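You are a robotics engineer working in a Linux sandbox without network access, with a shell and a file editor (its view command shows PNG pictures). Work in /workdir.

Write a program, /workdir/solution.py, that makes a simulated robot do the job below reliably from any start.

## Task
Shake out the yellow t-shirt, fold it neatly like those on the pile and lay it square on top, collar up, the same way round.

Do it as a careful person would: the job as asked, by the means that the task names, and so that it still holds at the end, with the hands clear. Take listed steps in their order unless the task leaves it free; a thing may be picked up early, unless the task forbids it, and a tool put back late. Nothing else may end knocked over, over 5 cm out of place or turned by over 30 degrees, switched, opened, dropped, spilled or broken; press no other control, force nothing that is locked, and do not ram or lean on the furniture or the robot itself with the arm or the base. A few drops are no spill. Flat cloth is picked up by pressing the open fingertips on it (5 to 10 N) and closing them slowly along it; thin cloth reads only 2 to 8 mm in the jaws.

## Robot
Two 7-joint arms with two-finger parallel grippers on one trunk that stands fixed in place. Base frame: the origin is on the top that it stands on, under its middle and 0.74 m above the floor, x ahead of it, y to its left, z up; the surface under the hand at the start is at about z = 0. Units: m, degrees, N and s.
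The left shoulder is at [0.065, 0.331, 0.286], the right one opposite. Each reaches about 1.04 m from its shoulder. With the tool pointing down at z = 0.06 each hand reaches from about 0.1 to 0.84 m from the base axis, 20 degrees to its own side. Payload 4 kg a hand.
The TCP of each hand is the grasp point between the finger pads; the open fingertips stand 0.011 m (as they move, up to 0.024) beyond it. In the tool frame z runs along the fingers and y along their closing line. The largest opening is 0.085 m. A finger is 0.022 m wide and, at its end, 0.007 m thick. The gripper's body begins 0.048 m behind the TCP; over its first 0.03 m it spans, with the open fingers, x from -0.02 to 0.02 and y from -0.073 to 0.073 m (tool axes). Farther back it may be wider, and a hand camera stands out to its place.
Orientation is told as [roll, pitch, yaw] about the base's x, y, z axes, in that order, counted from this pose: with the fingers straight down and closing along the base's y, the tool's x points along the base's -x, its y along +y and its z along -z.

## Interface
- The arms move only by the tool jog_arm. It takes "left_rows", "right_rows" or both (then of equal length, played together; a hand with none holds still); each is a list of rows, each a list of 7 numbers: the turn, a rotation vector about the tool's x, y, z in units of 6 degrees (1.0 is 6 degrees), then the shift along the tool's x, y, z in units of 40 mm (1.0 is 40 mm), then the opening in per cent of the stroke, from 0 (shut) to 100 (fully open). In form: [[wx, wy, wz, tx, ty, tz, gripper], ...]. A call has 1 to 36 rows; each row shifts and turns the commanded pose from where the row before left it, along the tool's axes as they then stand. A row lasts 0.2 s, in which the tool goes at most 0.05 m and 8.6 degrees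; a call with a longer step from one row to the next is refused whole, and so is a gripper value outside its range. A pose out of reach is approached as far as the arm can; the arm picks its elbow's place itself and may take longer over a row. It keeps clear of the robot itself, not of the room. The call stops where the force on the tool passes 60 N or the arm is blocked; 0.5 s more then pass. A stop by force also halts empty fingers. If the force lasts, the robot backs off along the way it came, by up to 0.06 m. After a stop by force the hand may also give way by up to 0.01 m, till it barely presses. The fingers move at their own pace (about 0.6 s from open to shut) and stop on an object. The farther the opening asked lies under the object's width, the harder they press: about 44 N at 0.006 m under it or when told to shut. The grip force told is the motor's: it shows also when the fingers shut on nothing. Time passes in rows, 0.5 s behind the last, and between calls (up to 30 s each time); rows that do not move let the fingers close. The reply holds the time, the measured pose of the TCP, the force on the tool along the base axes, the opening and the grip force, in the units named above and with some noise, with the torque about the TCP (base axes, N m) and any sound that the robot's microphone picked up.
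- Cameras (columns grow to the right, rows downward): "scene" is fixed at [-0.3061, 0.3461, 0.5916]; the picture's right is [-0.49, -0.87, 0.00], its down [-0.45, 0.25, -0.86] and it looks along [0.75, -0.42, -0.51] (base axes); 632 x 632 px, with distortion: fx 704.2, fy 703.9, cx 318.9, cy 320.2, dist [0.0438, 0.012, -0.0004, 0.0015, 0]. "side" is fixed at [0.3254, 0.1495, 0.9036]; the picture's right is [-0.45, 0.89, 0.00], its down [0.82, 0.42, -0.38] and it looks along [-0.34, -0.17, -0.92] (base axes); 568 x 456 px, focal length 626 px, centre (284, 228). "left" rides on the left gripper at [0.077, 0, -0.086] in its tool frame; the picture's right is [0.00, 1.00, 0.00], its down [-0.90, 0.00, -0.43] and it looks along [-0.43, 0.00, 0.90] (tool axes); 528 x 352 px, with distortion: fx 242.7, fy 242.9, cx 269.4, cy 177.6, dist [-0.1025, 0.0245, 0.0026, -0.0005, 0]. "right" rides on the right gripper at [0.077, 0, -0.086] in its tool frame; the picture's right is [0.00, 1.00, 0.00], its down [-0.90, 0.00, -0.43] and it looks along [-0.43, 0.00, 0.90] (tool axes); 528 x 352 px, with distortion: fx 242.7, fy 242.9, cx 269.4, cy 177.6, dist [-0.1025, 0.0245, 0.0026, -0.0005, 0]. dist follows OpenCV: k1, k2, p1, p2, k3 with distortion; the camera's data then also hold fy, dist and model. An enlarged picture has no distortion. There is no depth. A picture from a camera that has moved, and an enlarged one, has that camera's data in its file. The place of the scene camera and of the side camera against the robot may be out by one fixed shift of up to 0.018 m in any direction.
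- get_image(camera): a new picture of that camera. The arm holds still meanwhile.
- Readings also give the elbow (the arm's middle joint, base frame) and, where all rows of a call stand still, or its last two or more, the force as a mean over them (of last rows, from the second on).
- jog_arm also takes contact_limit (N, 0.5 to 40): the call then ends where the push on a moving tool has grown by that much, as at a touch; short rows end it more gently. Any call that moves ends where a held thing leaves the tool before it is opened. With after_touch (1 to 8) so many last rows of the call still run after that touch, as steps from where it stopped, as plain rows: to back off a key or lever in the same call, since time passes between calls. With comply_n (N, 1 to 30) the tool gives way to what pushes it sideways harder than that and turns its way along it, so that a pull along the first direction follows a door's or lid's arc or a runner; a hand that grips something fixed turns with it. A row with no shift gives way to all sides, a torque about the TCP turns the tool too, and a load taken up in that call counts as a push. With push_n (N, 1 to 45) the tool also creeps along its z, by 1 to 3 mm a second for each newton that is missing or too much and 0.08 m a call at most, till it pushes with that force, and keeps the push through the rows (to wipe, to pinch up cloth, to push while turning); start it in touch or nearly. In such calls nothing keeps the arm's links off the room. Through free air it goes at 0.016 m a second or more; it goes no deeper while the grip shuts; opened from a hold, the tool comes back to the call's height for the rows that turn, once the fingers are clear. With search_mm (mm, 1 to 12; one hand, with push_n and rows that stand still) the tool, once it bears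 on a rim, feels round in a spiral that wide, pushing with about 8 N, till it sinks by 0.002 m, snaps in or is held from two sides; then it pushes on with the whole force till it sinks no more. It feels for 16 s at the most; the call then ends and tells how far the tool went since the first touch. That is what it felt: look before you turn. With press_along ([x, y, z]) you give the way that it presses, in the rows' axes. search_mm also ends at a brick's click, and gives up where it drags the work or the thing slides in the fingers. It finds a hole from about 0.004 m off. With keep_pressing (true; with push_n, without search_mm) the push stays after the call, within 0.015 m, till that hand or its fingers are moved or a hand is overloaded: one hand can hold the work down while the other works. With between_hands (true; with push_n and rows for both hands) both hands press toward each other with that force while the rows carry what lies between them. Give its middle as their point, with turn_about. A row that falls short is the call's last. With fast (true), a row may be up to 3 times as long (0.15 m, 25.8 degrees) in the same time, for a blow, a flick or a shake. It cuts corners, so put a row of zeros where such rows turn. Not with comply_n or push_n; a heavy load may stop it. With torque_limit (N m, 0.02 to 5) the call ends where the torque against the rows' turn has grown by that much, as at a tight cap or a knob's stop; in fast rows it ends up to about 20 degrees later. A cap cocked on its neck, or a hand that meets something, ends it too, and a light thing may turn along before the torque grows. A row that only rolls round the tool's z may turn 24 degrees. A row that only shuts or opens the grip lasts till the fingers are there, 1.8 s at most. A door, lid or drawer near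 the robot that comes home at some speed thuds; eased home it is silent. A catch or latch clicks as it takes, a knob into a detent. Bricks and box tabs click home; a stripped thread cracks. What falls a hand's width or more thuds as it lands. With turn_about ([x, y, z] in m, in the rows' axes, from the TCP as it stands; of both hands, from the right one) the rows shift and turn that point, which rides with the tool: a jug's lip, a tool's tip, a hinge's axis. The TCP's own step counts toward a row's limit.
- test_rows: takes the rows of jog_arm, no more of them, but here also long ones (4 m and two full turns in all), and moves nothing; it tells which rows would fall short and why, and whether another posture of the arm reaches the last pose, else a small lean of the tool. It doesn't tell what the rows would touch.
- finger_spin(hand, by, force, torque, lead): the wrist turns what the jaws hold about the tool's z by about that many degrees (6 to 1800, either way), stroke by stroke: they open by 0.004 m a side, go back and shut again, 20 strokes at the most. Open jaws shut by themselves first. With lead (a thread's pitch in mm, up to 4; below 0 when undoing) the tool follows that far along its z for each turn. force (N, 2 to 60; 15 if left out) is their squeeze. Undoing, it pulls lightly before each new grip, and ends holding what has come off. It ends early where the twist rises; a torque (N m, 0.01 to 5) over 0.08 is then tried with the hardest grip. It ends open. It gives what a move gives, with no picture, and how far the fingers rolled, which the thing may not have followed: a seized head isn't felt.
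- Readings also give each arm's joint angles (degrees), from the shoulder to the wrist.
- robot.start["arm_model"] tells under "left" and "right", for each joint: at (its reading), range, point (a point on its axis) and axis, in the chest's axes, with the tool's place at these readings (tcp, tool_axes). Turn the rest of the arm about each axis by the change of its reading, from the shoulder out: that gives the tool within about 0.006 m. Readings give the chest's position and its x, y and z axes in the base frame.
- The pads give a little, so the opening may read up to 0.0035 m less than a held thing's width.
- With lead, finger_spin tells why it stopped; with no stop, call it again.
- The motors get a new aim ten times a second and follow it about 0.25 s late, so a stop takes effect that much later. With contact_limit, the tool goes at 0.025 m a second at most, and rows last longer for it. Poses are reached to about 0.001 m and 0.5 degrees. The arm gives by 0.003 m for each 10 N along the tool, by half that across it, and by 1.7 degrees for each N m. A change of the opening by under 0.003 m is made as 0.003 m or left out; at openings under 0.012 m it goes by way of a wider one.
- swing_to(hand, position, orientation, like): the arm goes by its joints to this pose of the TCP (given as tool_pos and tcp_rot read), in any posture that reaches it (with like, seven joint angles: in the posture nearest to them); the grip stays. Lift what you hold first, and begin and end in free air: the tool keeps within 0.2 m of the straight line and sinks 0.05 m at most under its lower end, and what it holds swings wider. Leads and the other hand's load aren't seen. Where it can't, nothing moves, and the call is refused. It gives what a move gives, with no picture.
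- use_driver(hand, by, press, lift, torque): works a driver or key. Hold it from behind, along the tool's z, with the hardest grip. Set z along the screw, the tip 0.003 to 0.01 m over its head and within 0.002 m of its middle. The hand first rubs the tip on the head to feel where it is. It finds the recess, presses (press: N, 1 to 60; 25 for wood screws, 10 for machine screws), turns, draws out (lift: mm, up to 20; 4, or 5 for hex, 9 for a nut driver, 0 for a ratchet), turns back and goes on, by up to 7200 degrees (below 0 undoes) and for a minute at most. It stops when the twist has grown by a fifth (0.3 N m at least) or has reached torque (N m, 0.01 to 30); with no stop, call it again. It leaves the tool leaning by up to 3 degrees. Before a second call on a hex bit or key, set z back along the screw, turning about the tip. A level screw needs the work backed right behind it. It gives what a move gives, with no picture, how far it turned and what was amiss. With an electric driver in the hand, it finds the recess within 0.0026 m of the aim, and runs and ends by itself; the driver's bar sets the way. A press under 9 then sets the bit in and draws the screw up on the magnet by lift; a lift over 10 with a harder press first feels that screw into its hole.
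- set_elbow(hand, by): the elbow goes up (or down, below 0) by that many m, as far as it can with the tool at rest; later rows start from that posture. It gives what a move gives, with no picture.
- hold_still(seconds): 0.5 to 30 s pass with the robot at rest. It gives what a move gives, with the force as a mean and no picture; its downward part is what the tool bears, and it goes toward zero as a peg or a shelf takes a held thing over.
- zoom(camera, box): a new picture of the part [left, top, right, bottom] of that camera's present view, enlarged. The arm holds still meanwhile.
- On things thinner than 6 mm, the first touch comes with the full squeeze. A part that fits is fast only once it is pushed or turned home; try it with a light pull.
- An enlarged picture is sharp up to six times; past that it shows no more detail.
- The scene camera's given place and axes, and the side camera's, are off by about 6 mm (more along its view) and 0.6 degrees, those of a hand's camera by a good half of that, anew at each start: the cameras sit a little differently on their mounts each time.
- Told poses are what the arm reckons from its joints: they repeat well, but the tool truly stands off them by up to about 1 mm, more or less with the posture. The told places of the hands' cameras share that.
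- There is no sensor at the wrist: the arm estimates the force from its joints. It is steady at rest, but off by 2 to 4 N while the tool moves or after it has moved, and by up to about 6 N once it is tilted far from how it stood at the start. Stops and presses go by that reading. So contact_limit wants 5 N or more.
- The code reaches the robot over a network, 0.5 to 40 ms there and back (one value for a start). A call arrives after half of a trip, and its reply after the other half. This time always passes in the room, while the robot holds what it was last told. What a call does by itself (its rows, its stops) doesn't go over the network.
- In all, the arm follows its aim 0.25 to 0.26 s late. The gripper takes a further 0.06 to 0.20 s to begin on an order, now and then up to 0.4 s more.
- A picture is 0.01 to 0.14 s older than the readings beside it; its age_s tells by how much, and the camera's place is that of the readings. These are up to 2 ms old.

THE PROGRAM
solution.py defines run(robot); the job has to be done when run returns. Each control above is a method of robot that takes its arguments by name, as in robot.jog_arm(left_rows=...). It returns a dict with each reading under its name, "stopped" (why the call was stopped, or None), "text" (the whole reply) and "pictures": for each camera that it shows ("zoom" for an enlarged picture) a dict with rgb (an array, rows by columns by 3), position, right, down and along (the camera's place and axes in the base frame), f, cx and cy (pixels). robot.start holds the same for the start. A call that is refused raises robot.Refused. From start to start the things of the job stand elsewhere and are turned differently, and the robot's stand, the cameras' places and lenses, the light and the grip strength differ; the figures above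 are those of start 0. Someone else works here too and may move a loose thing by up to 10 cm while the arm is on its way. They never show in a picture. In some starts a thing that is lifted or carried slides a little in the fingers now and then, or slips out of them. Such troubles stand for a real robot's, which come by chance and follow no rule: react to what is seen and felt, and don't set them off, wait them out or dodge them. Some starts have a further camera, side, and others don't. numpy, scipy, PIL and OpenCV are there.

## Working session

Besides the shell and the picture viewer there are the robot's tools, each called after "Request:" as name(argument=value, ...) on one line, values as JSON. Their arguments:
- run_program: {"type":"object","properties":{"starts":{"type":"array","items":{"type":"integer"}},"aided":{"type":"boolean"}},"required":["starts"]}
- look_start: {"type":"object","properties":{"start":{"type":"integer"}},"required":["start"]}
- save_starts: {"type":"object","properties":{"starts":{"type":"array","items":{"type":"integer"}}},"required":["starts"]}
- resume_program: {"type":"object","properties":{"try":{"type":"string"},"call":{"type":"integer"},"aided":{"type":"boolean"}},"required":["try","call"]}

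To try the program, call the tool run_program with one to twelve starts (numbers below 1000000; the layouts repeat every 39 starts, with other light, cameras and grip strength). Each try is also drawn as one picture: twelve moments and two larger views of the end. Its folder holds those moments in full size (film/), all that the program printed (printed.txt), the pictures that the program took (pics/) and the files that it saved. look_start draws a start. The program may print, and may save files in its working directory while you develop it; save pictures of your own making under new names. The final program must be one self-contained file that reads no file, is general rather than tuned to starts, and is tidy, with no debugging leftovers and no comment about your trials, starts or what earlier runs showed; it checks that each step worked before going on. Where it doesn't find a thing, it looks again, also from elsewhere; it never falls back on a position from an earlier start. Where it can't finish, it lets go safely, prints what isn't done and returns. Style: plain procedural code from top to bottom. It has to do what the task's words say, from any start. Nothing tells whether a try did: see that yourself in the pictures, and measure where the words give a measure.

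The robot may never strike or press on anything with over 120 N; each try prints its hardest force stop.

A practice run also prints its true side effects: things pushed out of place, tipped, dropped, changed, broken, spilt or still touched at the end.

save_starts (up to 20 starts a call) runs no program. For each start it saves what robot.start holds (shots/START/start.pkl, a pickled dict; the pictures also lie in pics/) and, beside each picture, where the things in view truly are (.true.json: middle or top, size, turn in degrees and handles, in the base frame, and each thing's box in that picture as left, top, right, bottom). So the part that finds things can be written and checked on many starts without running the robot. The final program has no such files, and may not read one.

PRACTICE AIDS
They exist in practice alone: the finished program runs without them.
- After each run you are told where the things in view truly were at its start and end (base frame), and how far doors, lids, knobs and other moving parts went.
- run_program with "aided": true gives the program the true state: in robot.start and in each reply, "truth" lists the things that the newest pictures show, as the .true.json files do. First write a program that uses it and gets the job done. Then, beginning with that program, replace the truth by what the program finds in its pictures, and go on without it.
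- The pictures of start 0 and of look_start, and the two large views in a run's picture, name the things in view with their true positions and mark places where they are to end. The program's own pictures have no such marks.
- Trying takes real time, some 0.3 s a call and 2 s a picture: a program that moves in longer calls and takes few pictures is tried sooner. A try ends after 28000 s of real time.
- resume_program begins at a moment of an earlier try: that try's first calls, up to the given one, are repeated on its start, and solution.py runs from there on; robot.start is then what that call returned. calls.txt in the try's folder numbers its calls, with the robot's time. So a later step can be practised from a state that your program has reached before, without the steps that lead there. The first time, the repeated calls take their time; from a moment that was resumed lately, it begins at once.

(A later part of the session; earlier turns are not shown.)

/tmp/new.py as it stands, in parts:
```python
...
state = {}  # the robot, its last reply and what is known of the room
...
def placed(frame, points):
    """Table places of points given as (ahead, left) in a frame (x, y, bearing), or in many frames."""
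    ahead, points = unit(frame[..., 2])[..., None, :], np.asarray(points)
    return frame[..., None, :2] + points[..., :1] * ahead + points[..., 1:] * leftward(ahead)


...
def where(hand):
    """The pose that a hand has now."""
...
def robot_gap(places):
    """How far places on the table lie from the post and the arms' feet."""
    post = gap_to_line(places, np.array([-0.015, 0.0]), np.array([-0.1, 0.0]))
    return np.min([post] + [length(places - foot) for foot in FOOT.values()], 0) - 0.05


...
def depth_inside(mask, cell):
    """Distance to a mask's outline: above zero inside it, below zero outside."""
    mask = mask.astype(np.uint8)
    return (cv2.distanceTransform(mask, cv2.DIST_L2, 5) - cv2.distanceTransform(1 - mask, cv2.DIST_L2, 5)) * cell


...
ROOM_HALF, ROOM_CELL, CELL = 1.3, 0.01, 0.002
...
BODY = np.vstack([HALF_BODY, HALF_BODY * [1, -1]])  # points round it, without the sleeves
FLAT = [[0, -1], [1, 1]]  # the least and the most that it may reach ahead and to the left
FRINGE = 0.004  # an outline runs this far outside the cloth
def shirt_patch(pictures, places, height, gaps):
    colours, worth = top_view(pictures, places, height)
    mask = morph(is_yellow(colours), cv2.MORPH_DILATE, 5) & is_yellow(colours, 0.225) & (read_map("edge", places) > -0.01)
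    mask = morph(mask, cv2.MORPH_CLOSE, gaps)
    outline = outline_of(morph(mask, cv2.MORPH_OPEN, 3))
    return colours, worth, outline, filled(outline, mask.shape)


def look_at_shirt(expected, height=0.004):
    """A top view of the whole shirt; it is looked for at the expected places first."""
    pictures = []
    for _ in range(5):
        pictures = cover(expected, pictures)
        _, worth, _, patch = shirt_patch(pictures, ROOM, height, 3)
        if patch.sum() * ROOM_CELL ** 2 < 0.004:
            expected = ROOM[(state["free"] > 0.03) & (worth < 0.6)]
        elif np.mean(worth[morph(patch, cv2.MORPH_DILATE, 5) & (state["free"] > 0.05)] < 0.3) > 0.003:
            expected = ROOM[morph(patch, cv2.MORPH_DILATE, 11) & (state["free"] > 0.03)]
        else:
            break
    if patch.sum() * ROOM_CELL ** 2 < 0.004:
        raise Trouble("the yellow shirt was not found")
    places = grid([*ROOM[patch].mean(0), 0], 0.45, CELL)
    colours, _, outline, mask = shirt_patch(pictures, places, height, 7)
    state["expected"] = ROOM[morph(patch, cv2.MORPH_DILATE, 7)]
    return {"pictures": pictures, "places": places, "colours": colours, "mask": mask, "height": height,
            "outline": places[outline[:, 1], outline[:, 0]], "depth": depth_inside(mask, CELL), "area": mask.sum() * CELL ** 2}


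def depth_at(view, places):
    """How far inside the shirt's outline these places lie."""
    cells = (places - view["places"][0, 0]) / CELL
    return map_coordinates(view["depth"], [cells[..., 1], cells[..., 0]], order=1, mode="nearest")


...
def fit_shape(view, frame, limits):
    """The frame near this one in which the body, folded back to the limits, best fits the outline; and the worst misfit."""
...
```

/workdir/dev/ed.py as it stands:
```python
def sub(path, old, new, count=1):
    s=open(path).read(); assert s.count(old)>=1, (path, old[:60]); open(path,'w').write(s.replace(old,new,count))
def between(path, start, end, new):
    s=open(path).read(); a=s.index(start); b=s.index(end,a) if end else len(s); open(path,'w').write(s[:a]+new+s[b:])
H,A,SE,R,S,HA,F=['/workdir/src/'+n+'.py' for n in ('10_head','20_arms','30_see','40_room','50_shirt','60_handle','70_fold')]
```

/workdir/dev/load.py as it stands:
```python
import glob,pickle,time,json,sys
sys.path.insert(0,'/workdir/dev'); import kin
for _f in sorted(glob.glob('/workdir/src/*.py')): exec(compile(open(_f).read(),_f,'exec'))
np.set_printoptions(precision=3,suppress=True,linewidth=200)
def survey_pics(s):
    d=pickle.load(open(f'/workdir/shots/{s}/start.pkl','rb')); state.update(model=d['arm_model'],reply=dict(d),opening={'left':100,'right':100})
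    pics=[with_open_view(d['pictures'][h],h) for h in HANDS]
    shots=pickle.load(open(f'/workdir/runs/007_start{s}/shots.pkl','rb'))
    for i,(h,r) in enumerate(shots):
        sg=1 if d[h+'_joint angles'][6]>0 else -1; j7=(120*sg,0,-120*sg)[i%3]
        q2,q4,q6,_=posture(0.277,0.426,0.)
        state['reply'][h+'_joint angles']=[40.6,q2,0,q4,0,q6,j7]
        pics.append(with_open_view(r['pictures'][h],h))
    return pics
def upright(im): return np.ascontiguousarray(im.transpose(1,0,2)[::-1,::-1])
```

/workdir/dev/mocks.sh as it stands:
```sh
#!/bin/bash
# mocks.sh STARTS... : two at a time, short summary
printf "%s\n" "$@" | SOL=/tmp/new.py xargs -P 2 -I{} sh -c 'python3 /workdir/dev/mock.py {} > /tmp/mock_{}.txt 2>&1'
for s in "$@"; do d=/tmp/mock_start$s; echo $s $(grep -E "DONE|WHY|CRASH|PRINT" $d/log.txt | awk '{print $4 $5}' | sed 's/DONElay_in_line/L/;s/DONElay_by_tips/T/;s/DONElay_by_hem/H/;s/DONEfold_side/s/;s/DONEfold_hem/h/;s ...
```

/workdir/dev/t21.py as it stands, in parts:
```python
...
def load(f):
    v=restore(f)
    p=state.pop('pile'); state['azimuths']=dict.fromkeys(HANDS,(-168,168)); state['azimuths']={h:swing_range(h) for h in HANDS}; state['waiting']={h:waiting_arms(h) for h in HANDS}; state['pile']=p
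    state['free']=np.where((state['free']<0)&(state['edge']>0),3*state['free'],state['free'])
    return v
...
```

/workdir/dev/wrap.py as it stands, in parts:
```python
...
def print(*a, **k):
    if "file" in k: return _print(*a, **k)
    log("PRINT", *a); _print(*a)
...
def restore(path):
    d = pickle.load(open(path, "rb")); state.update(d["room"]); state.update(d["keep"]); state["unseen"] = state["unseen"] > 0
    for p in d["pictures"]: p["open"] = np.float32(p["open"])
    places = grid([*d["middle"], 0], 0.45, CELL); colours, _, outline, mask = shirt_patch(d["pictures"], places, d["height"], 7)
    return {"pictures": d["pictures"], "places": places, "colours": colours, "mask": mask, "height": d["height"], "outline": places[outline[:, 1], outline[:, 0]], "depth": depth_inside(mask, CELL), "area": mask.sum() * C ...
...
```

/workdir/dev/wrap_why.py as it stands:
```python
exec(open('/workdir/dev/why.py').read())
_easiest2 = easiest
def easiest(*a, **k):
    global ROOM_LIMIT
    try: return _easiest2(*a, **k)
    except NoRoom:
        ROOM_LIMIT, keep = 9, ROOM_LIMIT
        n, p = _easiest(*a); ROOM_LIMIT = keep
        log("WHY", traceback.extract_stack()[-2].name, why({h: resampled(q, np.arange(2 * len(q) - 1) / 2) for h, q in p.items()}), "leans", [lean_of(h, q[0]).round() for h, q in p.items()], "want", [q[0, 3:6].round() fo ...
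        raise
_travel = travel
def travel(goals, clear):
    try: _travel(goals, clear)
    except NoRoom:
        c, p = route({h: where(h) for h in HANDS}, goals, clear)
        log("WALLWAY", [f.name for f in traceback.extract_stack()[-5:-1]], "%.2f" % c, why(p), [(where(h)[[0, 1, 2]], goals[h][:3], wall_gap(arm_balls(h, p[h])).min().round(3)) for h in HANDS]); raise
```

```bash
cd /workdir; grep -h MOCK /tmp/mock_12.txt /tmp/mock_0.txt /tmp/mock_7.txt /tmp/mock_14.txt | cut -c1-200; grep -E "WHY|VIEW|DONE|flat|pinched|release" /tmp/mock_start12/log.txt | cut -c1-230 | head -60; grep -E "WHY" /tmp/mock_start19/log.txt | cut -c1-230; cat dev/mock.py | head -120
```

```text
MOCK wall/post 170.6 left 0.001 0.249 [0.17 0.22 0.47]
MOCK arms 388.7999999999998 -0.024 [-0.01  0.4   0.5 ] [0.2  0.03 0.5 ] (np.int64(4), np.int64(13)) [-100.  -37.    1.   93.   10.  110.  -12.] [ 68.  10.  -0.  59.   0. 107. 110.]
MOCK wall/post 131.40000000000006 right 0.536 0.013 [ 0.03 -0.15  0.06]
MOCK wall/post 319.40000000000003 left -0.016 0.286 [ 0.42 -0.07  0.04]
MOCK arms 284.49999999999994 -0.021 [0.37 0.09 0.14] [ 0.26 -0.04  0.14] (np.int64(13), np.int64(13)) [ 22.  33.  -6.  99. -14.  63. 112.] [ 35.  16. -13. 128. -14.  28.  13.]
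MOCK arms 286.99999999999994 -0.021 [0.37 0.09 0.1 ] [ 0.26 -0.04  0.1 ] (np.int64(13), np.int64(13)) [ 22.  37.  -6. 101. -14.  58. 113.] [ 35.  21. -14. 131. -15.  20.  15.]
MOCK arms 285.1999999999999 -0.021 [0.37 0.09 0.14] [ 0.26 -0.04  0.14] (np.int64(13), np.int64(13)) [ 22.  33.  -6.  99. -14.  63. 112.] [ 35.  16. -13. 128. -14.  28.  13.]
MOCK arms 287.6999999999999 -0.021 [0.37 0.09 0.1 ] [ 0.26 -0.04  0.1 ] (np.int64(13), np.int64(13)) [ 22.  37.  -6. 101. -14.  58. 113.] [ 35.  21. -14. 131. -15.  20.  15.]
   41   49 #24 VIEW 1 None 1 area 0.032 ([[0.105, 0.184], [0.105, 0.184], [0.105, 0.184], [0.105, 0.184]], [np.float64(0.105), np.float64(0.184), 0], 0, 0)
   52   49 #27 pinched r[   0.174    0.147   -0.    -207.43 ] F0 w7.0/0 e0.00
   66   52 #33 release r[   0.285    0.265    0.025 -130.   ] F0 w7.0/0 e0.01
   68   52 #34 DONE lay_in_line
   71   53 #36 VIEW 2 lay_in_line 1 area 0.031 ([[0.105, 0.184], [0.105, 0.184], [0.105, 0.184], [0.105, 0.184]], [np.float64(0.105), np.float64(0.184), 0], 0, 0)
   85   54 #40 pinched l[  0.631  -0.024  -0.    140.809] F0 w7.0/0 e0.01
   98   57 #45 release l[ 0.725 -0.095  0.025 50.   ] F0 w7.0/0 e0.01
  100   57 #46 DONE lay_in_line
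  104   58 #49 VIEW 3 lay_in_line 1 area 0.031 ([[0.105, 0.184], [0.105, 0.184], [0.105, 0.184], [0.105, 0.184]], [np.float64(0.105), np.float64(0.184), 0], 0, 0)
  111   68 #51 pinched l[  0.38    0.194  -0.    137.345] F0 w7.0/0 e0.00 r[   0.72    -0.089   -0.    -216.915] F0 w7.0/0 e0.00
  127   69 #58 release l[  0.306   0.348   0.012 127.184] F0 w7.0/0 e0.05 r[   0.578    0.023    0.012 -227.074] F0 w7.0/0 e0.01
  134   69 #60 DONE lay_by_tips
  141   70 #64 VIEW 4 lay_by_tips 2 area 0.084 ([[0.105, 0.184], [0.105, 0.184], [0.105, 0.184], [0.105, 0.184]], [np.float64(0.105), np.float64(0.184), 0], 0, 0)
  141   82 #64 WHY lay_by_tips l.twist[8]=0.02 l.post[14]=0.12 l@[0.11 0.15] r.twist[20]=0.04 r.wall[8]=0.12 r@[ 0.6 -0. ] leans [array([-9.,  9.]), array([0., 0.])] want [array([ -9.,   9., 134.]), array([  0.,   0., -30.])]
  147   92 #66 pinched l[  0.107   0.149   0.001 134.055] F0 w7.0/0 e0.03 r[  0.601  -0.001  -0.    -29.523] F0 w7.0/0 e0.01
  164   92 #73 release l[-0.026  0.163  0.012 91.002] F0 w7.0/0 e0.04 r[  0.208  -0.243   0.012 -72.564] F0 w7.0/0 e0.01
  166   92 #74 DONE lay_by_tips
  171   94 #78 VIEW 5 lay_by_tips 2 area 0.143 ([[0.105, 0.184], [0.105, 0.184], [0.105, 0.184], [0.105, 0.184]], [np.float64(0.105), np.float64(0.184), 0], 0, 0)
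  171  100 #78 WHY lay_by_hem l.post[8]=0.03 l@[0.3  0.25] r@[ 0.45 -0.01] leans [array([-3., -2.]), array([-3., -2.])] want [array([ -3.,  -2., 120.]), array([  -3.,   -2., -240.])]
  186  103 #83 pinched l[ 0.443 -0.003  0.057 89.998] F0 w7.0/0 e0.03 r[   0.3      0.247    0.001 -120.   ] F0 w7.0/0 e0.00
  199  103 #89 release l[  0.207   0.326   0.012 183.269] F0 w7.0/0 e0.01 r[ -0.019   0.178   0.012 -26.731] F0 w7.0/0 e0.03
  201  103 #90 DONE lay_by_hem
  209  105 #96 VIEW 6 lay_by_hem 3 area 0.172 ([[0.105, 0.184], [0.105, 0.184], [0.105, 0.184], [0.105, 0.184]], [np.float64(0.105), np.float64(0.184), 0], 0, 0)
  209  111 #96 WHY lay_by_hem l.post[8]=0.03 l@[-0.03  0.17] r@[0.22 0.33] leans [array([15.,  5.]), array([ 1., -4.])] want [array([ 15.,   5., 213.]), array([   1.,   -4., -147.])]
  216  120 #98 pinched l[ 0.478  0.109 -0.    16.662] F0 w7.0/0 e0.02 r[   0.073   -0.156    0.002 -130.087] F0 w7.0/0 e0.03
  238  120 #106 release l[  0.293   0.364   0.012 113.483] F0 w7.0/0 e0.06 r[  0.591   0.008   0.012 -33.289] F0 w7.0/0 e0.01
  246  120 #108 DONE lay_by_tips
  252  121 #112 VIEW 7 lay_by_tips 2 area 0.144 ([[0.105, 0.184], [0.105, 0.184], [0.105, 0.184], [0.105, 0.184]], [np.float64(0.105), np.float64(0.184), 0], 0, 0)
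  252  127 #112 WHY lay_by_hem l.twist[0]=0.06 l.post[8]=0.03 l@[ 0.29 -0.14] r.post[0]=0.04 r@[0.09 0.09] leans [array([-5., -4.]), array([ 17., -16.])] want [array([ -5.,  -4., -50.]), array([  17.,  -16., -230.])]
  252  132 #112 WHY lay_by_hem l.twist[0]=0.06 l.post[8]=0.03 l.pile[0]=0.14 l@[ 0.29 -0.13] r.twist[20]=0.08 r@[0.1  0.09] leans [array([  5., -18.]), array([6., 5.])] want [array([  5., -18., -50.]), array([   6.,    5., -140.])
  258  139 #114 pinched l[  0.309   0.373  -0.    280.873] F0 w7.0/0 e0.00 r[   0.602    0.022   -0.    -198.749] F0 w7.0/0 e0.00
  275  140 #121 release l[  0.059   0.577   0.012 281.043] F0 w7.0/0 e0.02 r[   0.346    0.235    0.012 -198.577] F0 w7.0/0 e0.00
  277  140 #122 DONE lay_by_tips
  295  141 #129 VIEW 8 lay_by_tips 2 area 0.143 ([[0.105, 0.184], [0.105, 0.184], [0.105, 0.184], [0.105, 0.184]], [np.float64(0.105), np.float64(0.184), 0], 0, 0)
  295  147 #129 WHY lay_by_hem l.twist[20]=0.04 l.feet[4]=0.09 l@[-0.15  0.31] r.post[0]=0.12 r@[0.05 0.08] leans [array([7., 1.]), array([ 14., -20.])] want [array([  5.,   1., 130.]), array([ 14., -20., -50.])]
  295  152 #129 WHY lay_by_hem l.twist[0]=0.13 l.feet[4]=0.06 l@[-0.14  0.31] r@[0.05 0.09] leans [array([9., 2.]), array([-2., -7.])] want [array([  9.,   2., 190.]), array([  -2.,   -7., -110.])]
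  306  160 #132 pinched l[  0.069   0.594  -0.001 280.17 ] F0 w7.0/0 e0.01 r[   0.361    0.242   -0.    -201.415] F0 w7.0/0 e0.01
  323  160 #139 release l[ -0.025   0.625   0.012 290.554] F0 w7.0/0 e0.02 r[   0.317    0.338    0.012 -191.024] F0 w7.0/0 e0.00
  325  160 #140 DONE lay_by_tips
  358  163 #152 VIEW 9 lay_by_tips 3 area 0.144 ([[0.105, 0.184], [0.105, 0.184], [0.105, 0.184], [0.105, 0.184]], [np.float64(0.105), np.float64(0.184), 0], 0, 0)
  358  168 #152 WHY lay_by_hem l.twist[20]=0.04 l.feet[4]=0.20 l@[-0.18  0.33] r@[0.05 0.13] leans [array([2., 4.]), array([-0.,  1.])] want [array([  2.,   4., 140.]), array([ -0.,   1., -40.])]
  358  174 #152 WHY lay_by_hem l.post[8]=0.03 l@[0.05 0.14] r.twist[20]=0.08 r.post[0]=0.24 r.feet[2]=0.06 r@[-0.17  0.33] leans [array([-17.,  12.]), array([-14.,  -9.])] want [array([-17.,   8., -40.]), array([ -13.,  -10., -130
  389  181 #160 pinched l[ -0.018   0.642   0.001 317.892] F0 w7.0/0 e0.05 r[ 0.332  0.35  -0.    18.454] F0 w7.0/0 e0.01
  406  182 #167 release l[  0.148   0.503   0.012 297.82 ] F0 w7.0/0 e0.12 r[ 0.37   0.117  0.012 -1.619] F0 w7.0/0 e0.01
  413  182 #169 DONE lay_by_tips
  438  184 #178 VIEW 10 lay_by_tips 3 area 0.130 ([[0.105, 0.184], [0.105, 0.184], [0.105, 0.184], [0.105, 0.184]], [np.float64(0.105), np.float64(0.184), 0], 0, 0)
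  438  190 #178 WHY lay_by_hem l.twist[20]=0.04 l.feet[3]=0.02 l@[-0.1   0.27] r.post[0]=0.33 r@[0.05 0.02] leans [array([14.,  2.]), array([-13.,  18.])] want [array([ 13.,   1., 120.]), array([-13.,  18., -60.])]
  438  196 #178 WHY lay_by_hem l.twist[0]=0.04 l@[-0.09  0.27] r.twist[20]=0.03 r.post[1]=0.20 r.lean[0]=0.02 r@[0.05 0.02] leans [array([16.,  0.]), array([-29., -16.])] want [array([ 16.,  -0., 180.]), array([ -29.,  -16., -150.
  452  205 #182 pinched l[  0.16    0.517   0.002 119.518] F0 w7.0/0 e0.05 r[   0.387    0.122   -0.001 -210.065] F0 w7.0/0 e0.01
  468  205 #189 release l[  0.303   0.351   0.012 129.655] F0 w7.0/0 e0.05 r[   0.58     0.02     0.012 -199.97 ] F0 w7.0/0 e0.01
  475  205 #191 DONE lay_by_tips
  481  207 #195 VIEW 11 lay_by_tips 2 area 0.144 ([[0.105, 0.184], [0.105, 0.184], [0.105, 0.184], [0.105, 0.184]], [np.float64(0.105), np.float64(0.184), 0], 0, 0)
  481  212 #195 WHY lay_by_hem l.twist[0]=0.06 l.post[8]=0.03 l@[ 0.29 -0.14] r.post[0]=0.03 r@[0.09 0.09] leans [array([-6., -2.]), array([ 17., -17.])] want [array([ -6.,  -2., -50.]), array([  17.,  -17., -230.])]
  481  218 #195 WHY lay_by_hem l.twist[0]=0.06 l.post[8]=0.03 l.pile[0]=0.13 l@[ 0.29 -0.13] r.twist[20]=0.08 r@[0.1  0.09] leans [array([  5., -18.]), array([6., 5.])] want [array([  5., -18., -50.]), array([   6.,    5., -140.])
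  481  231 #195 WHY lay_by_tips l.twist[13]=0.30 l.wall[20]=0.02 l.feet[4]=0.07 l@[0.31 0.37] r@[0.6  0.02] leans [array([0., 0.]), array([0., 0.])] want [array([ 0.,  0., 99.]), array([   0.,    0., -199.])]
  491  239 #198 pinched l[  0.078   0.083  -0.    235.888] F0 w7.0/0 e0.01 r[  0.277  -0.154   0.055 -95.264] F0 w7.0/0 e0.01
  514  239 #206 release l[  0.265   0.351   0.012 135.914] F0 w7.0/0 e0.01 r[   0.015    0.207    0.012 -195.232] F0 w7.0/0 e0.03
  516  239 #207 DONE lay_by_tips
  541  241 #216 VIEW 12 lay_by_tips 3 area 0.143 ([[0.105, 0.184], [0.105, 0.184], [0.105, 0.184], [0.105, 0.184]], [np.float64(0.105), np.float64(0.184), 0], 0, 0)
  547  242 #218 pinched l[  0.249  -0.049  -0.001 119.592] F0 w7.0/0 e0.00
  154   79 #75 WHY lay_by_hem l@[ 0.49 -0.  ] r.pile[0]=0.15 r@[ 0.21 -0.1 ] leans [array([-1.,  4.]), array([-6., -6.])] want [array([-1.,  4., 20.]), array([  -6.,   -6., -160.])]
# kinematic mock with a crude renderer and scripted cloth: catches crashes and reach errors without the simulator
import sys,os,pickle,json,time,numpy as np,cv2
sys.path.insert(0,'/workdir/dev'); import kin
from scipy.spatial.transform import Rotation as Rot
PILES={3:(-0.16,-0.23,-45),9:(-0.16,-0.5,-45),27:(-0.28,-0.04,-90),23:(0.97,0.047,90),30:(0.87,0.047,90),28:(0.613,-0.335,45)}
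SHAPE=np.array([[0,.17],[.27,.17],[.28,.22],[.365,.265],[.43,.16],[.468,.05],[.468,-.05],[.43,-.16],[.365,-.265],[.28,-.22],[.27,-.17],[0,-.17]])
class Robot:
    class Refused(Exception): pass
    def __init__(s,st,g):
        s.G=g; s.start=pickle.load(open(f'/workdir/shots/{st}/start.pkl','rb')); s.M=s.start['arm_model']; s.t=0; s.awake=0
        T={t['name']:t for c in ('left','right','scene') for t in json.load(open(f'/workdir/shots/{st}/pics/000_{c}.true.json'))['things']}
        r=T.get('folded red t-shirt'); s.P=np.array(PILES.get(st) or (*r['centre'][:2],r['yaw']+90),float)
        c=np.array(T['yellow t-shirt']['centre'][:2]); s.poly=c+0.1*g['unit'](np.arange(0,360,30)); s.own=np.tile(c,(4,1)); s.neck=c; s.z=0.02
        s.q={h:np.array(s.start[h+'_joint angles']) for h in s.M}; s.g={h:0.085 for h in s.M}
        s.c={h:kin.fk(s.M[h],s.q[h])[:2] for h in s.M}; s.rays={}; s.cam={h:s.start['pictures'][h] for h in s.M}
        s.start=dict(s.rep(),arm_model=s.M,pictures={h:s.render(h) for h in s.M})
    def render(s,h):
        G=s.G; p=dict(s.cam[h]); c,R=s.c[h]; a=np.arctan2(.43,.9); C=np.array([[0,1,0],[-np.cos(a),0,-np.sin(a)],[-np.sin(a),0,np.cos(a)]])@R.T
        p.update(position=c+R@[0.077,0,-0.086],right=C[0],down=C[1],along=C[2])
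        if h not in s.rays:
            uv=np.float32(np.indices((352,528))[::-1].reshape(2,-1).T); K=np.array([[p['f'],0,p['cx']],[0,p['fy'],p['cy']],[0,0,1]])
            s.rays[h]=np.c_[cv2.undistortPoints(uv[:,None],K,np.array(p['dist']))[:,0],np.ones(len(uv))]
        d=s.rays[h]@C; d[:,2]=np.minimum(d[:,2],-1e-3)
        hit=lambda z:p['position'][:2]+d[:,:2]*((z-p['position'][2])/d[:,2])[:,None]
        L=G['local'](s.P,hit(0)); im=np.tile(np.uint8([110,65,35]),(len(d),1)); im[L[:,0]>0.4]=(150,130,105)
        im[(L[:,0]<0.386)&(L[:,0]>-0.44)&(L[:,1]<0.99)&(L[:,1]>-0.31)]=(80,100,125)
        L=G['local'](s.P,hit(0.055)); m=(np.abs(L[:,0])<0.114)&(np.abs(L[:,1])<0.102); im[m]=(150,60,50); im[m&(np.abs(np.hypot(L[:,0]-0.105,L[:,1])-0.055)<0.003)]=(135,54,45)
        M=cv2.fillPoly(np.zeros((1300,1300),np.uint8),[np.int32((s.poly+1.3)/0.002)],1); k=np.clip((hit(s.z)+1.3)/0.002,0,1299).astype(int); im[M[k[:,1],k[:,0]]>0]=(190,135,35)
        p['rgb']=im.reshape(352,528,3); return p
    def truth(s): return [dict(name='yellow t-shirt',own_corners=np.c_[s.own,np.zeros(4)].round(3).tolist(),neck=[*s.neck.round(3),0],lies_open=0,top_z=0)]
    def rep(s):
        r={'t':round(s.t,1),'text':'','stopped':None,'chest position':[0,0,0.2858],'truth':s.truth()}
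        for h in s.M:
            p,R,pts,_=kin.fk(s.M[h],s.q[h]); r[h+'_tool_pos']=p.tolist(); r[h+'_tcp_rot']=Rot.from_matrix(R@kin.R0).as_euler('xyz',degrees=True).tolist()
            r[h+'_joint angles']=s.q[h].tolist(); r[h+'_grip_width']=max(s.g[h],0.007); r[h+'_elbow']=pts[3].tolist(); r[h+'_wrist_force']=0; r[h+'_grip_force']=0
        return r
    def jog_arm(s,left_rows=None,right_rows=None,fast=False,**kw):
        R_={h:r for h,r in (('left',left_rows),('right',right_rows)) if r is not None}; n=len(next(iter(R_.values()))); assert 1<=n<=36 and all(len(r)==n for r in R_.values()); stop=None; said=set()
        if 'contact_limit' in kw: n=1; stop='touch'; R_={h:[[*((0.3 if len(R_)==2 else 1)*np.array(r[0][:6])),r[0][6]]] for h,r in R_.items()}
        for i in range(n):
            for h,rows in R_.items():
                p,R=s.c[h]; w=np.array(rows[i]); k=3 if fast else 1
                assert np.linalg.norm(w[:3])*6<=8.6*k and np.linalg.norm(w[3:6])*0.04<=0.05*k and 0<=w[6]<=100,w
                p=p+R@w[3:6]*0.04; R=R@Rot.from_rotvec(w[:3]*6,degrees=True).as_matrix(); q=s.q[h].copy(); q[[2,4]]*=0.85
                s.q[h],e=kin.ik(s.M[h],q,p,R); s.g[h]=w[6]*0.00085; s.c[h]=(p,R)
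                if e>0.004 and h not in said: print('MOCK short',s.t,h,p.round(2),s.q[h].round()); said.add(h)
            G=s.G; A={}
            for h in s.M:
                p,R,pts,_=kin.fk(s.M[h],s.q[h]); A[h]=np.vstack([np.linspace(pts[1],pts[3],5),np.linspace(pts[3],pts[5],4),np.linspace(pts[5],p-0.08*R[:,2],4),p+R@[0.07,0,-0.086],p+R@[0.06,0,-0.17]])
                wall=0.40-G['local'](s.P,A[h][3:,:2])[:,0].max()-0.045; post=G['gap_to_line'](A[h],np.array([-0.005,0,0.1]),np.array([-0.128,0,0.64])).min()-0.065
                if min(wall,post)<0.015 and 'w' not in said: print('MOCK wall/post',s.t,h,round(wall,3),round(post,3),p.round(2)); said.add('w')
            gap=np.linalg.norm(A['left'][:,None]-A['right'],axis=-1).min()-0.095
            if gap<-0.02 and 'a' not in said: print('MOCK arms',s.t,round(gap,3),s.c['left'][0].round(2),s.c['right'][0].round(2),np.unravel_index(np.linalg.norm(A['left'][:,None]-A['right'],axis=-1).argmin(),(15,15)),s.q['left'].round(),s.q['right'].round()); said.add('a')
        if 'push_n' in kw:
            for h in R_:
                p,R=s.c[h]; p=p-[0,0,0.009]; s.c[h]=(p,R); s.q[h]=kin.ik(s.M[h],s.q[h],p,R)[0]
        s.t+=0.5+0.2*n
        if min(s.g.values())==0: s.awake+=0.5+0.2*n
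        return dict(s.rep(),stopped=stop)
    def swing_to(s,hand,position,orientation,like):
        R=Rot.from_euler('xyz',orientation,degrees=True).as_matrix()@kin.R0
        s.q[hand],e=kin.ik(s.M[hand],like,np.array(position),R); s.c[hand]=(np.array(position),R); s.t+=5
        if e>0.004 or np.abs(s.q[hand]-like).max()>15: 0 and print('MOCK swing',hand,position,e,s.q[hand].round(),np.round(like))
        return s.rep()
    def get_image(s,camera): return {'pictures':{camera:s.render(camera if camera in s.M else 'left')},'truth':s.truth()}
    def zoom(s,camera,box): p=s.render(camera); return {'pictures':{'zoom':p}}
    def hold_still(s,seconds): return s.rep()
    def set_elbow(s,hand,by): print('MOCK elbow',s.t,hand); return s.rep()
def script(g,R):
    placed,st=g['placed'],g['state']; rel=g['release']; S={'n':0,'hem':None,'front':False}
    def release(hands,onward,*a,**k):
        import inspect; names=[f.function for f in inspect.stack()]; P=np.array([g['where'](h)[:2] for h in hands]); fr=np.r_[P.mean(0),g['bearing'](-np.array(onward))]; R.z=0.004
        if 'lay_in_line' in names:
            R.poly=placed(fr,[[-.02,0],[.2,.06],[.48,0],[.2,-.06]]); S['hem']=None
        elif 'lay_by_tips' in names:
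            S['tips']=S.get('tips',0)+1
            if S['tips']==1: R.poly=placed(fr,[[-.01,.27],[.1,.12],[.3,-.2],[.2,-.2],[-.01,-.27]]); S['hem']=None
            else: R.poly=placed(fr,[[-.03,.25],[.1,.17],[.36,.17],[.36,-.17],[.1,-.17],[-.03,-.25]]); S['hem']=(placed(fr,[[.36,-.17],[.36,.17]]),np.r_[placed(fr,[[.36,0]])[0],fr[2]+180])
        elif 'lay_by_hem' in names:
            S['f']=fr=np.r_[placed(fr,[[-0.03,0]])[0],fr[2]]; R.poly=placed(fr,SHAPE); S['hem']=(placed(fr,[[0,.17],[0,-.17]]),fr); S['n']=0
        elif 'fold_over' in names:
            L=g['local'](S['f'],R.poly); S['n']+=1; mid=g['local'](S['f'],P.mean(0)+np.array(onward)*-9)
            if S['n']<3: L[:,1]=np.minimum(L[:,1],.103) if mid[1]>0 else np.maximum(L[:,1],-.103)
            else: L[:,0]=np.maximum(L[:,0],.22)
            R.poly=placed(S['f'],L)
        else:
            b=0.035 if len(hands)==2 else 0.063; R.poly=placed(fr,[[-b,.1],[.24-b,.1],[.24-b,-.1],[-b,-.1]]); R.z=0.075; S['front']=True; print('placed',len(hands),'hands',g['local'](R.P,R.poly).round(3).tolist())
        rel(hands,onward,*a,**k)
    g['release']=release; g['find_hem']=lambda v:S['hem']; g['chest_print']=lambda v:placed(R.P,[[-0.04,0]])[0] if S['front'] else None
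if __name__=='__main__':
  src=open(os.environ.get('SOL','/workdir/solution.py')).read()
  for st in map(int,sys.argv[1:]):
    os.makedirs(f'/tmp/{os.environ.get("TAG","mock")}_start{st}',exist_ok=True); os.chdir(f'/tmp/{os.environ.get("TAG","mock")}_start{st}'); t=time.time(); print('== start',st)
    g={}; exec(compile(src,'/workdir/solution.py','exec'),g); R=Robot(st,g); script(g,R); g['run'](R); print('sim time',round(R.t),'holding',round(R.awake),'real',round(time.time()-t))
```

```bash
cd /workdir; ls /tmp/mock_start12/ | head -30; cat dev/t21.py; cat dev/wrap.py
```

```text
log.txt
view01.pkl
view02.pkl
view03.pkl
view04.pkl
view05.pkl
view06.pkl
view07.pkl
view08.pkl
view09.pkl
view10.pkl
view11.pkl
view12.pkl
view13.pkl
view14.pkl
view15.pkl
view16.pkl
view17.pkl
view18.pkl
# replay the decision at saved views: python3 dev/t21.py view.pkl ...
exec(open('/workdir/dev/load.py').read()); exec(open('/workdir/dev/why.py').read())
import os; src=open('/workdir/dev/wrap.py').read(); exec(src[src.index('def restore'):src.index('_run = run')])
class Go(Exception): pass
def pinch(paths,*a,**k): raise Go(paths)
_e=easiest
def easiest(*a,**k):
    global ROOM_LIMIT
    try: return _e(*a,**k)
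    except NoRoom:
        ROOM_LIMIT,keep=9,ROOM_LIMIT; n,p=_e(*a); ROOM_LIMIT=keep
        print('    WHY',pose_costs(p).round(2),why({h:resampled(q,np.arange(2*len(q)-1)/2) for h,q in p.items()}),[q[0,:2] for q in p.values()]); raise
def load(f):
    v=restore(f)
    p=state.pop('pile'); state['azimuths']=dict.fromkeys(HANDS,(-168,168)); state['azimuths']={h:swing_range(h) for h in HANDS}; state['waiting']={h:waiting_arms(h) for h in HANDS}; state['pile']=p
    state['free']=np.where((state['free']<0)&(state['edge']>0),3*state['free'],state['free'])
    return v
if __name__=='__main__':
  for f in sys.argv[1:]:
    v=load(f); print(f[5:],state['holds'][-3:],'far %.2f'%length(np.subtract(*far_ends(v))),'area %.3f'%v['area'],state['azimuths'] if f==sys.argv[1] else '')
    for lay,a in choices(v):
        t=time.time()
        try: lay(v,*a)
        except NoRoom: print('   ',lay.__name__,'no room')
        except Go as g: print('   ',lay.__name__,'OK',pose_costs(g.args[0]).max().round(3),'%.0f s'%(time.time()-t)); break


# ================================================================ DEV ONLY
import os, pickle, time, traceback
np.set_printoptions(precision=3, suppress=True, linewidth=220)
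START = int(os.getcwd().split("start")[-1])
LOG = open("log.txt", "w", buffering=1)
DEV = {"n": 0, "t0": time.time(), "calls": 0, "truth": {}, "zooms": [], "limit": 560}
def log(*a): print("%5.0f %4.0f #%d" % (state["reply"]["t"], time.time() - DEV["t0"], DEV["calls"]), *a, file=LOG)
_print = print
def print(*a, **k):
    if "file" in k: return _print(*a, **k)
    log("PRINT", *a); _print(*a)
def tee(): return DEV["truth"].get("yellow t-shirt")
class Spy:
    def __init__(s, r):
        s.r = r; s.start = r.start; s.Refused = r.Refused; s.seen(r.start)
    def seen(s, rep):
        for t in rep.get("truth") or []: DEV["truth"][t["name"]] = t
    def __getattr__(s, name):
        def call(**k):
            if state["reply"]["t"] > DEV["limit"] or os.path.exists("/workdir/STOP"): raise SystemError("too long")
            try: rep = getattr(s.r, name)(**k)
            except s.Refused as e: log("REFUSED", name, e); raise
            DEV["calls"] += 1; s.seen(rep)
            if name == "set_elbow": log("set_elbow", k["hand"])
            if rep.get("stopped") and "contact_limit" not in k: log("STOPPED", name, rep["stopped"], [(rep.get(h + "_tool_pos"), rep.get(h + "_wrist_force")) for h in HANDS])
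            elif "short" in rep.get("text", "") or "thud" in rep.get("text", ""): log("TEXT", name, " | ".join(l for l in rep["text"].split("\n") if not l.startswith(("left_", "right_", "chest", "t:", "truth")))[:500], hands_text(HANDS, rep))
            return rep
        return call
def hands_text(hs=HANDS, r=None):
    if r: return " ".join("%s%s q%s" % (h[0], r.get(h + "_tool_pos"), r.get(h + "_joint angles")) for h in hs)
    r = state["reply"]
    return " ".join("%s%s F%s w%.1f/%.0f e%.2f" % (h[0], where(h)[[0, 1, 2, 5]], r[h + "_wrist_force"], 1000 * r[h + "_grip_width"], r[h + "_grip_force"], length(arm_balls(h, where(h))[3] - r[h + "_elbow"])) for h in hs)
def after(name, f):
    g = globals()[name]
    def w(*a, **k):
        out = g(*a, **k); f(out, *a, **k); return out
    globals()[name] = w
def before(name, f):
    g = globals()[name]
    def w(*a, **k):
        f(*a, **k); return g(*a, **k)
    globals()[name] = w
def slim(ps): return [dict(p, open=np.uint8(np.minimum(p["open"], 255))) for p in ps]
def save_view(view, *a):
    DEV["n"] += 1; t = tee()
    keep = {k: state.get(k) for k in ("pile", "laid", "holds", "misses", "expected", "flat places", "opening", "model", "dice", "azimuths", "dead ends", "waiting")}
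    pickle.dump(dict(pictures=slim(view["pictures"]), middle=view["places"].mean((0, 1)), height=view["height"], truth=dict(DEV["truth"]), tag=DEV.get("tag"), call=DEV["calls"],
                     room={k: np.float32(state[k]) for k in ("edge", "wall", "free", "unseen")}, pile=state["pile"], keep=keep), open("view%02d.pkl" % DEV["n"], "wb"))
    log("VIEW", DEV["n"], DEV.get("tag"), len(view["pictures"]), "area %.3f" % (view["mask"].sum() * CELL ** 2), t and (np.array(t["own_corners"])[:, :2].tolist(), t["neck"], t["lies_open"], t["top_z"]))
    DEV["tag"] = "again"
after("look_at_shirt", save_view)
def tagger(name):
    def f(out, *a, **k): DEV["tag"] = name; log("DONE", name)
    after(name, f)
for _n in ("lay_in_line", "lay_by_tips", "lay_by_hem", "fold_side", "fold_hem", "stack"): tagger(_n)
after("pinch", lambda out, paths, *a, **k: log("pinched", hands_text(paths)))
after("stretch", lambda out, m: log("stretched %.3f" % out, hands_text()))
after("find_pile", lambda out, *a: log("pile", state["pile"], {k: v for k, v in (DEV["truth"].get("folded red t-shirt") or {}).items() if k in ("centre", "yaw")}))
after("map_table", lambda out, *a: log("azimuths", state["azimuths"]))
after("feel_pile", lambda out: log("felt", state["pile"]["height"]))
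after("collar_mark", lambda out, *a: log("mark %.3f" % out))
after("sleeve_reach", lambda out, *a: log("reach", out))
after("chest_print", lambda out, *a: log("print", out))
after("swing", lambda out, h, p: state["reply"]["t"] > 45 and log("swing", h))
after("fit_shape", lambda out, v, f, l: log("fit", np.round(l, 3).tolist(), out[0], "%.3f" % out[1]))
after("sides_of", lambda out, v, f: log("sides", out.ravel(), "size", out[1] - out[0]))
after("find_hem", lambda out, v: log("hem", out and (out[0].ravel(), "%.3f" % length(out[0][0] - out[0][1]))))
after("has_moved", lambda out, *a: out and log("HAS MOVED"))
_easiest = easiest
def easiest(*a, **k):
    try: out = _easiest(*a, **k)
    except NoRoom: log("NO ROOM", traceback.extract_stack()[-2].name); raise
    log("plan", traceback.extract_stack()[-2].name, pose_costs(out[1]).round(2)); return out
before("check_hold", lambda hands, *a: all(holds(h, *a) for h in hands) or log("NOT HELD", hands_text(hands)))
before("release", lambda hands, *a, **k: log("release", hands_text(hands)))
before("let_go", lambda: log("let go", hands_text()))
_move = move
def move(*steps, **k):
    _move(*steps, **k)
    if len(steps) == 9: log("closed", hands_text(steps[0]))
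def restore(path):
    d = pickle.load(open(path, "rb")); state.update(d["room"]); state.update(d["keep"]); state["unseen"] = state["unseen"] > 0
    for p in d["pictures"]: p["open"] = np.float32(p["open"])
    places = grid([*d["middle"], 0], 0.45, CELL); colours, _, outline, mask = shirt_patch(d["pictures"], places, d["height"], 7)
    return {"pictures": d["pictures"], "places": places, "colours": colours, "mask": mask, "height": d["height"], "outline": places[outline[:, 1], outline[:, 0]], "depth": depth_inside(mask, CELL), "area": mask.sum() * CELL ** 2}
_run = run
def run(robot):
    state["reply"] = robot.start
    try: (globals().get("dev_run") or _run)(Spy(robot))
    except BaseException as e:
        log("CRASH", traceback.format_exc()); _print("CRASH", repr(e))
    log("TRUTH", tee()); log("END")
after("pile_height", lambda out, p, pl: log("pile_height", out, len(p)))
```

```bash
cd /workdir; grep -E "fit|reach" /tmp/mock_start12/log.txt | cut -c1-200 | head; cat > /tmp/v.py <<'EOF'
exec(open('/workdir/dev/load.py').read())
import os; src=open('/workdir/dev/wrap.py').read(); exec(src[src.index('def restore'):src.index('_run = run')])
v=restore('/tmp/mock_start12/view06.pkl')
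f,m=fit_shape(v,state['laid'],FLAT); print(state['laid'],f,m, state['pile'])
print(np.c_[BODY,depth_at(v,placed(f,BODY))].round(3)[np.abs(depth_at(v,placed(f,BODY))-FRINGE)>0.01])
cv2.imwrite('/workdir/v/a.png',v['colours'][::-1,:,::-1])
EOF
python3 /tmp/v.py
```

```text
  209  105 #96 fit [[0, -1], [1, 1]] [  0.077   0.276 -56.31 ] 0.019
  209  105 #96 reach [0.258 0.261]
[  0.077   0.277 -56.73 ] [  0.078   0.276 -56.33 ] 0.02084762 {'frame': array([ 0.435, -0.158, 45.   ]), 'size': array([0.231, 0.205]), 'height': np.float64(0.047499989972993685)}
[[ 0.     0.02  -0.01 ]
 [ 0.3    0.17   0.029]
 [ 0.33   0.17   0.058]
 [ 0.36   0.17   0.053]
 [ 0.39   0.17   0.028]
 [ 0.15  -0.17  -0.011]
 [ 0.18  -0.17  -0.017]
 [ 0.3   -0.17   0.034]
 [ 0.33  -0.17   0.063]
 [ 0.36  -0.17   0.055]
 [ 0.39  -0.17   0.03 ]]
```

View /workdir/v/a.png

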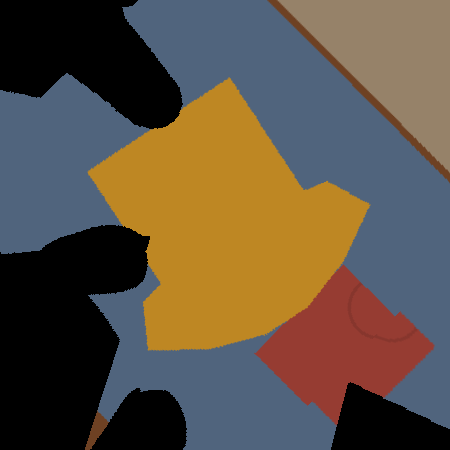

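```bash
cd /workdir; cat > /tmp/e.py <<'EOF'
exec(open('/workdir/dev/ed.py').read())
sub(S, '''    colours, _, outline, mask = shirt_patch(pictures, places, height, 7)
''', '''    colours, worth, outline, mask = shirt_patch(pictures, places, height, 7)
    hidden = (worth == 0) & (robot_gap(places) < 0.06)  # where the robot hides the table, the outline may run anywhere
''')
sub(S, '''    return {"pictures": pictures, "places": places, "colours": colours, "mask": mask, "height": height,
            "outline": places[outline[:, 1], outline[:, 0]], "depth": depth_inside(mask, CELL), "area": mask.sum() * CELL ** 2}
''', '''    return {"pictures": pictures, "places": places, "colours": colours, "mask": mask, "height": height, "area": mask.sum() * CELL ** 2,
            "outline": places[outline[:, 1], outline[:, 0]], "depth": np.where(hidden, FRINGE, depth_inside(mask, CELL))}
''')
sub('/workdir/dev/wrap.py', 'colours, _, outline, mask = shirt_patch(d[', 'colours, worth, outline, mask = shirt_patch(d[')
sub('/workdir/dev/wrap.py', '"depth": depth_inside(mask, CELL)', '"depth": np.where((worth == 0) & (robot_gap(places) < 0.06), FRINGE, depth_inside(mask, CELL))')
EOF
python3 /tmp/e.py; python3 /tmp/v.py | head -3; awk '$1>=300 && $1<=330' /tmp/mock_start0/log.txt | cut -c1-220; cat src/*.py dev/wrap.py dev/wrap_why.py > /tmp/new.py; time dev/mocks.sh 12 3
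```

```text
[  0.077   0.277 -56.73 ] [  0.077   0.278 -57.15 ] 0.009033419 {'frame': array([ 0.435, -0.158, 45.   ]), 'size': array([0.231, 0.205]), 'height': np.float64(0.047499989972993685)}
[[ 0.3    0.17   0.031]
 [ 0.33   0.17   0.06 ]
  300   89 #128 swing left
  300   89 #129 VIEW 8 fold_side 1 area 0.093 ([[0.197, 0.039], [0.197, 0.039], [0.197, 0.039], [0.197, 0.039]], [np.float64(0.197), np.float64(0.039), 0], 0, 0)
  300   89 #129 fit [[0.0, -1.0], [1.0, 0.099]] [  0.182   0.255 -61.865] 0.043
  300   89 #129 fit [[0.0, -0.099], [1.0, 0.099]] [  0.155   0.241 -61.465] 0.019
  300   90 #129 plan easiest [0.03 0.01 0.01 0.01 0.01 0.   0.   0.   0.01]
  309   91 #131 swing left
  316   91 #134 closed l[  0.239   0.246   0.002 208.533] F0 w7.0/0 e0.03 r[   0.103    0.172    0.002 -151.468] F0 w7.0/0 e0.02
  316   91 #134 pinched l[  0.239   0.246   0.002 208.533] F0 w7.0/0 e0.03 r[   0.103    0.172    0.002 -151.468] F0 w7.0/0 e0.02
  319   91 #135 release l[  0.414  -0.074   0.022 208.552] F0 w7.0/0 e0.03 r[   0.277   -0.148    0.022 -151.461] F0 w7.0/0 e0.00
  328   91 #137 swing left
  328   91 #137 DONE fold_hem
12 LLT(t)T(h)HsshK. 2 sim time 359 holding 111 real 116
3 LLTTHssh(c)K. 0 sim time 447 holding 133 real 102
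real	1m56.561s
user	3m32.246s
sys	0m5.116s
```

```bash
cd /workdir; rm -f STOP; cp -r src old/src_033; cat src/*.py dev/wrap.py | sed 's/"limit": 560/"limit": 700/' > solution.py; python3 -c "import ast;ast.parse(open('/workdir/solution.py').read())"
```

```text
(no output)
```

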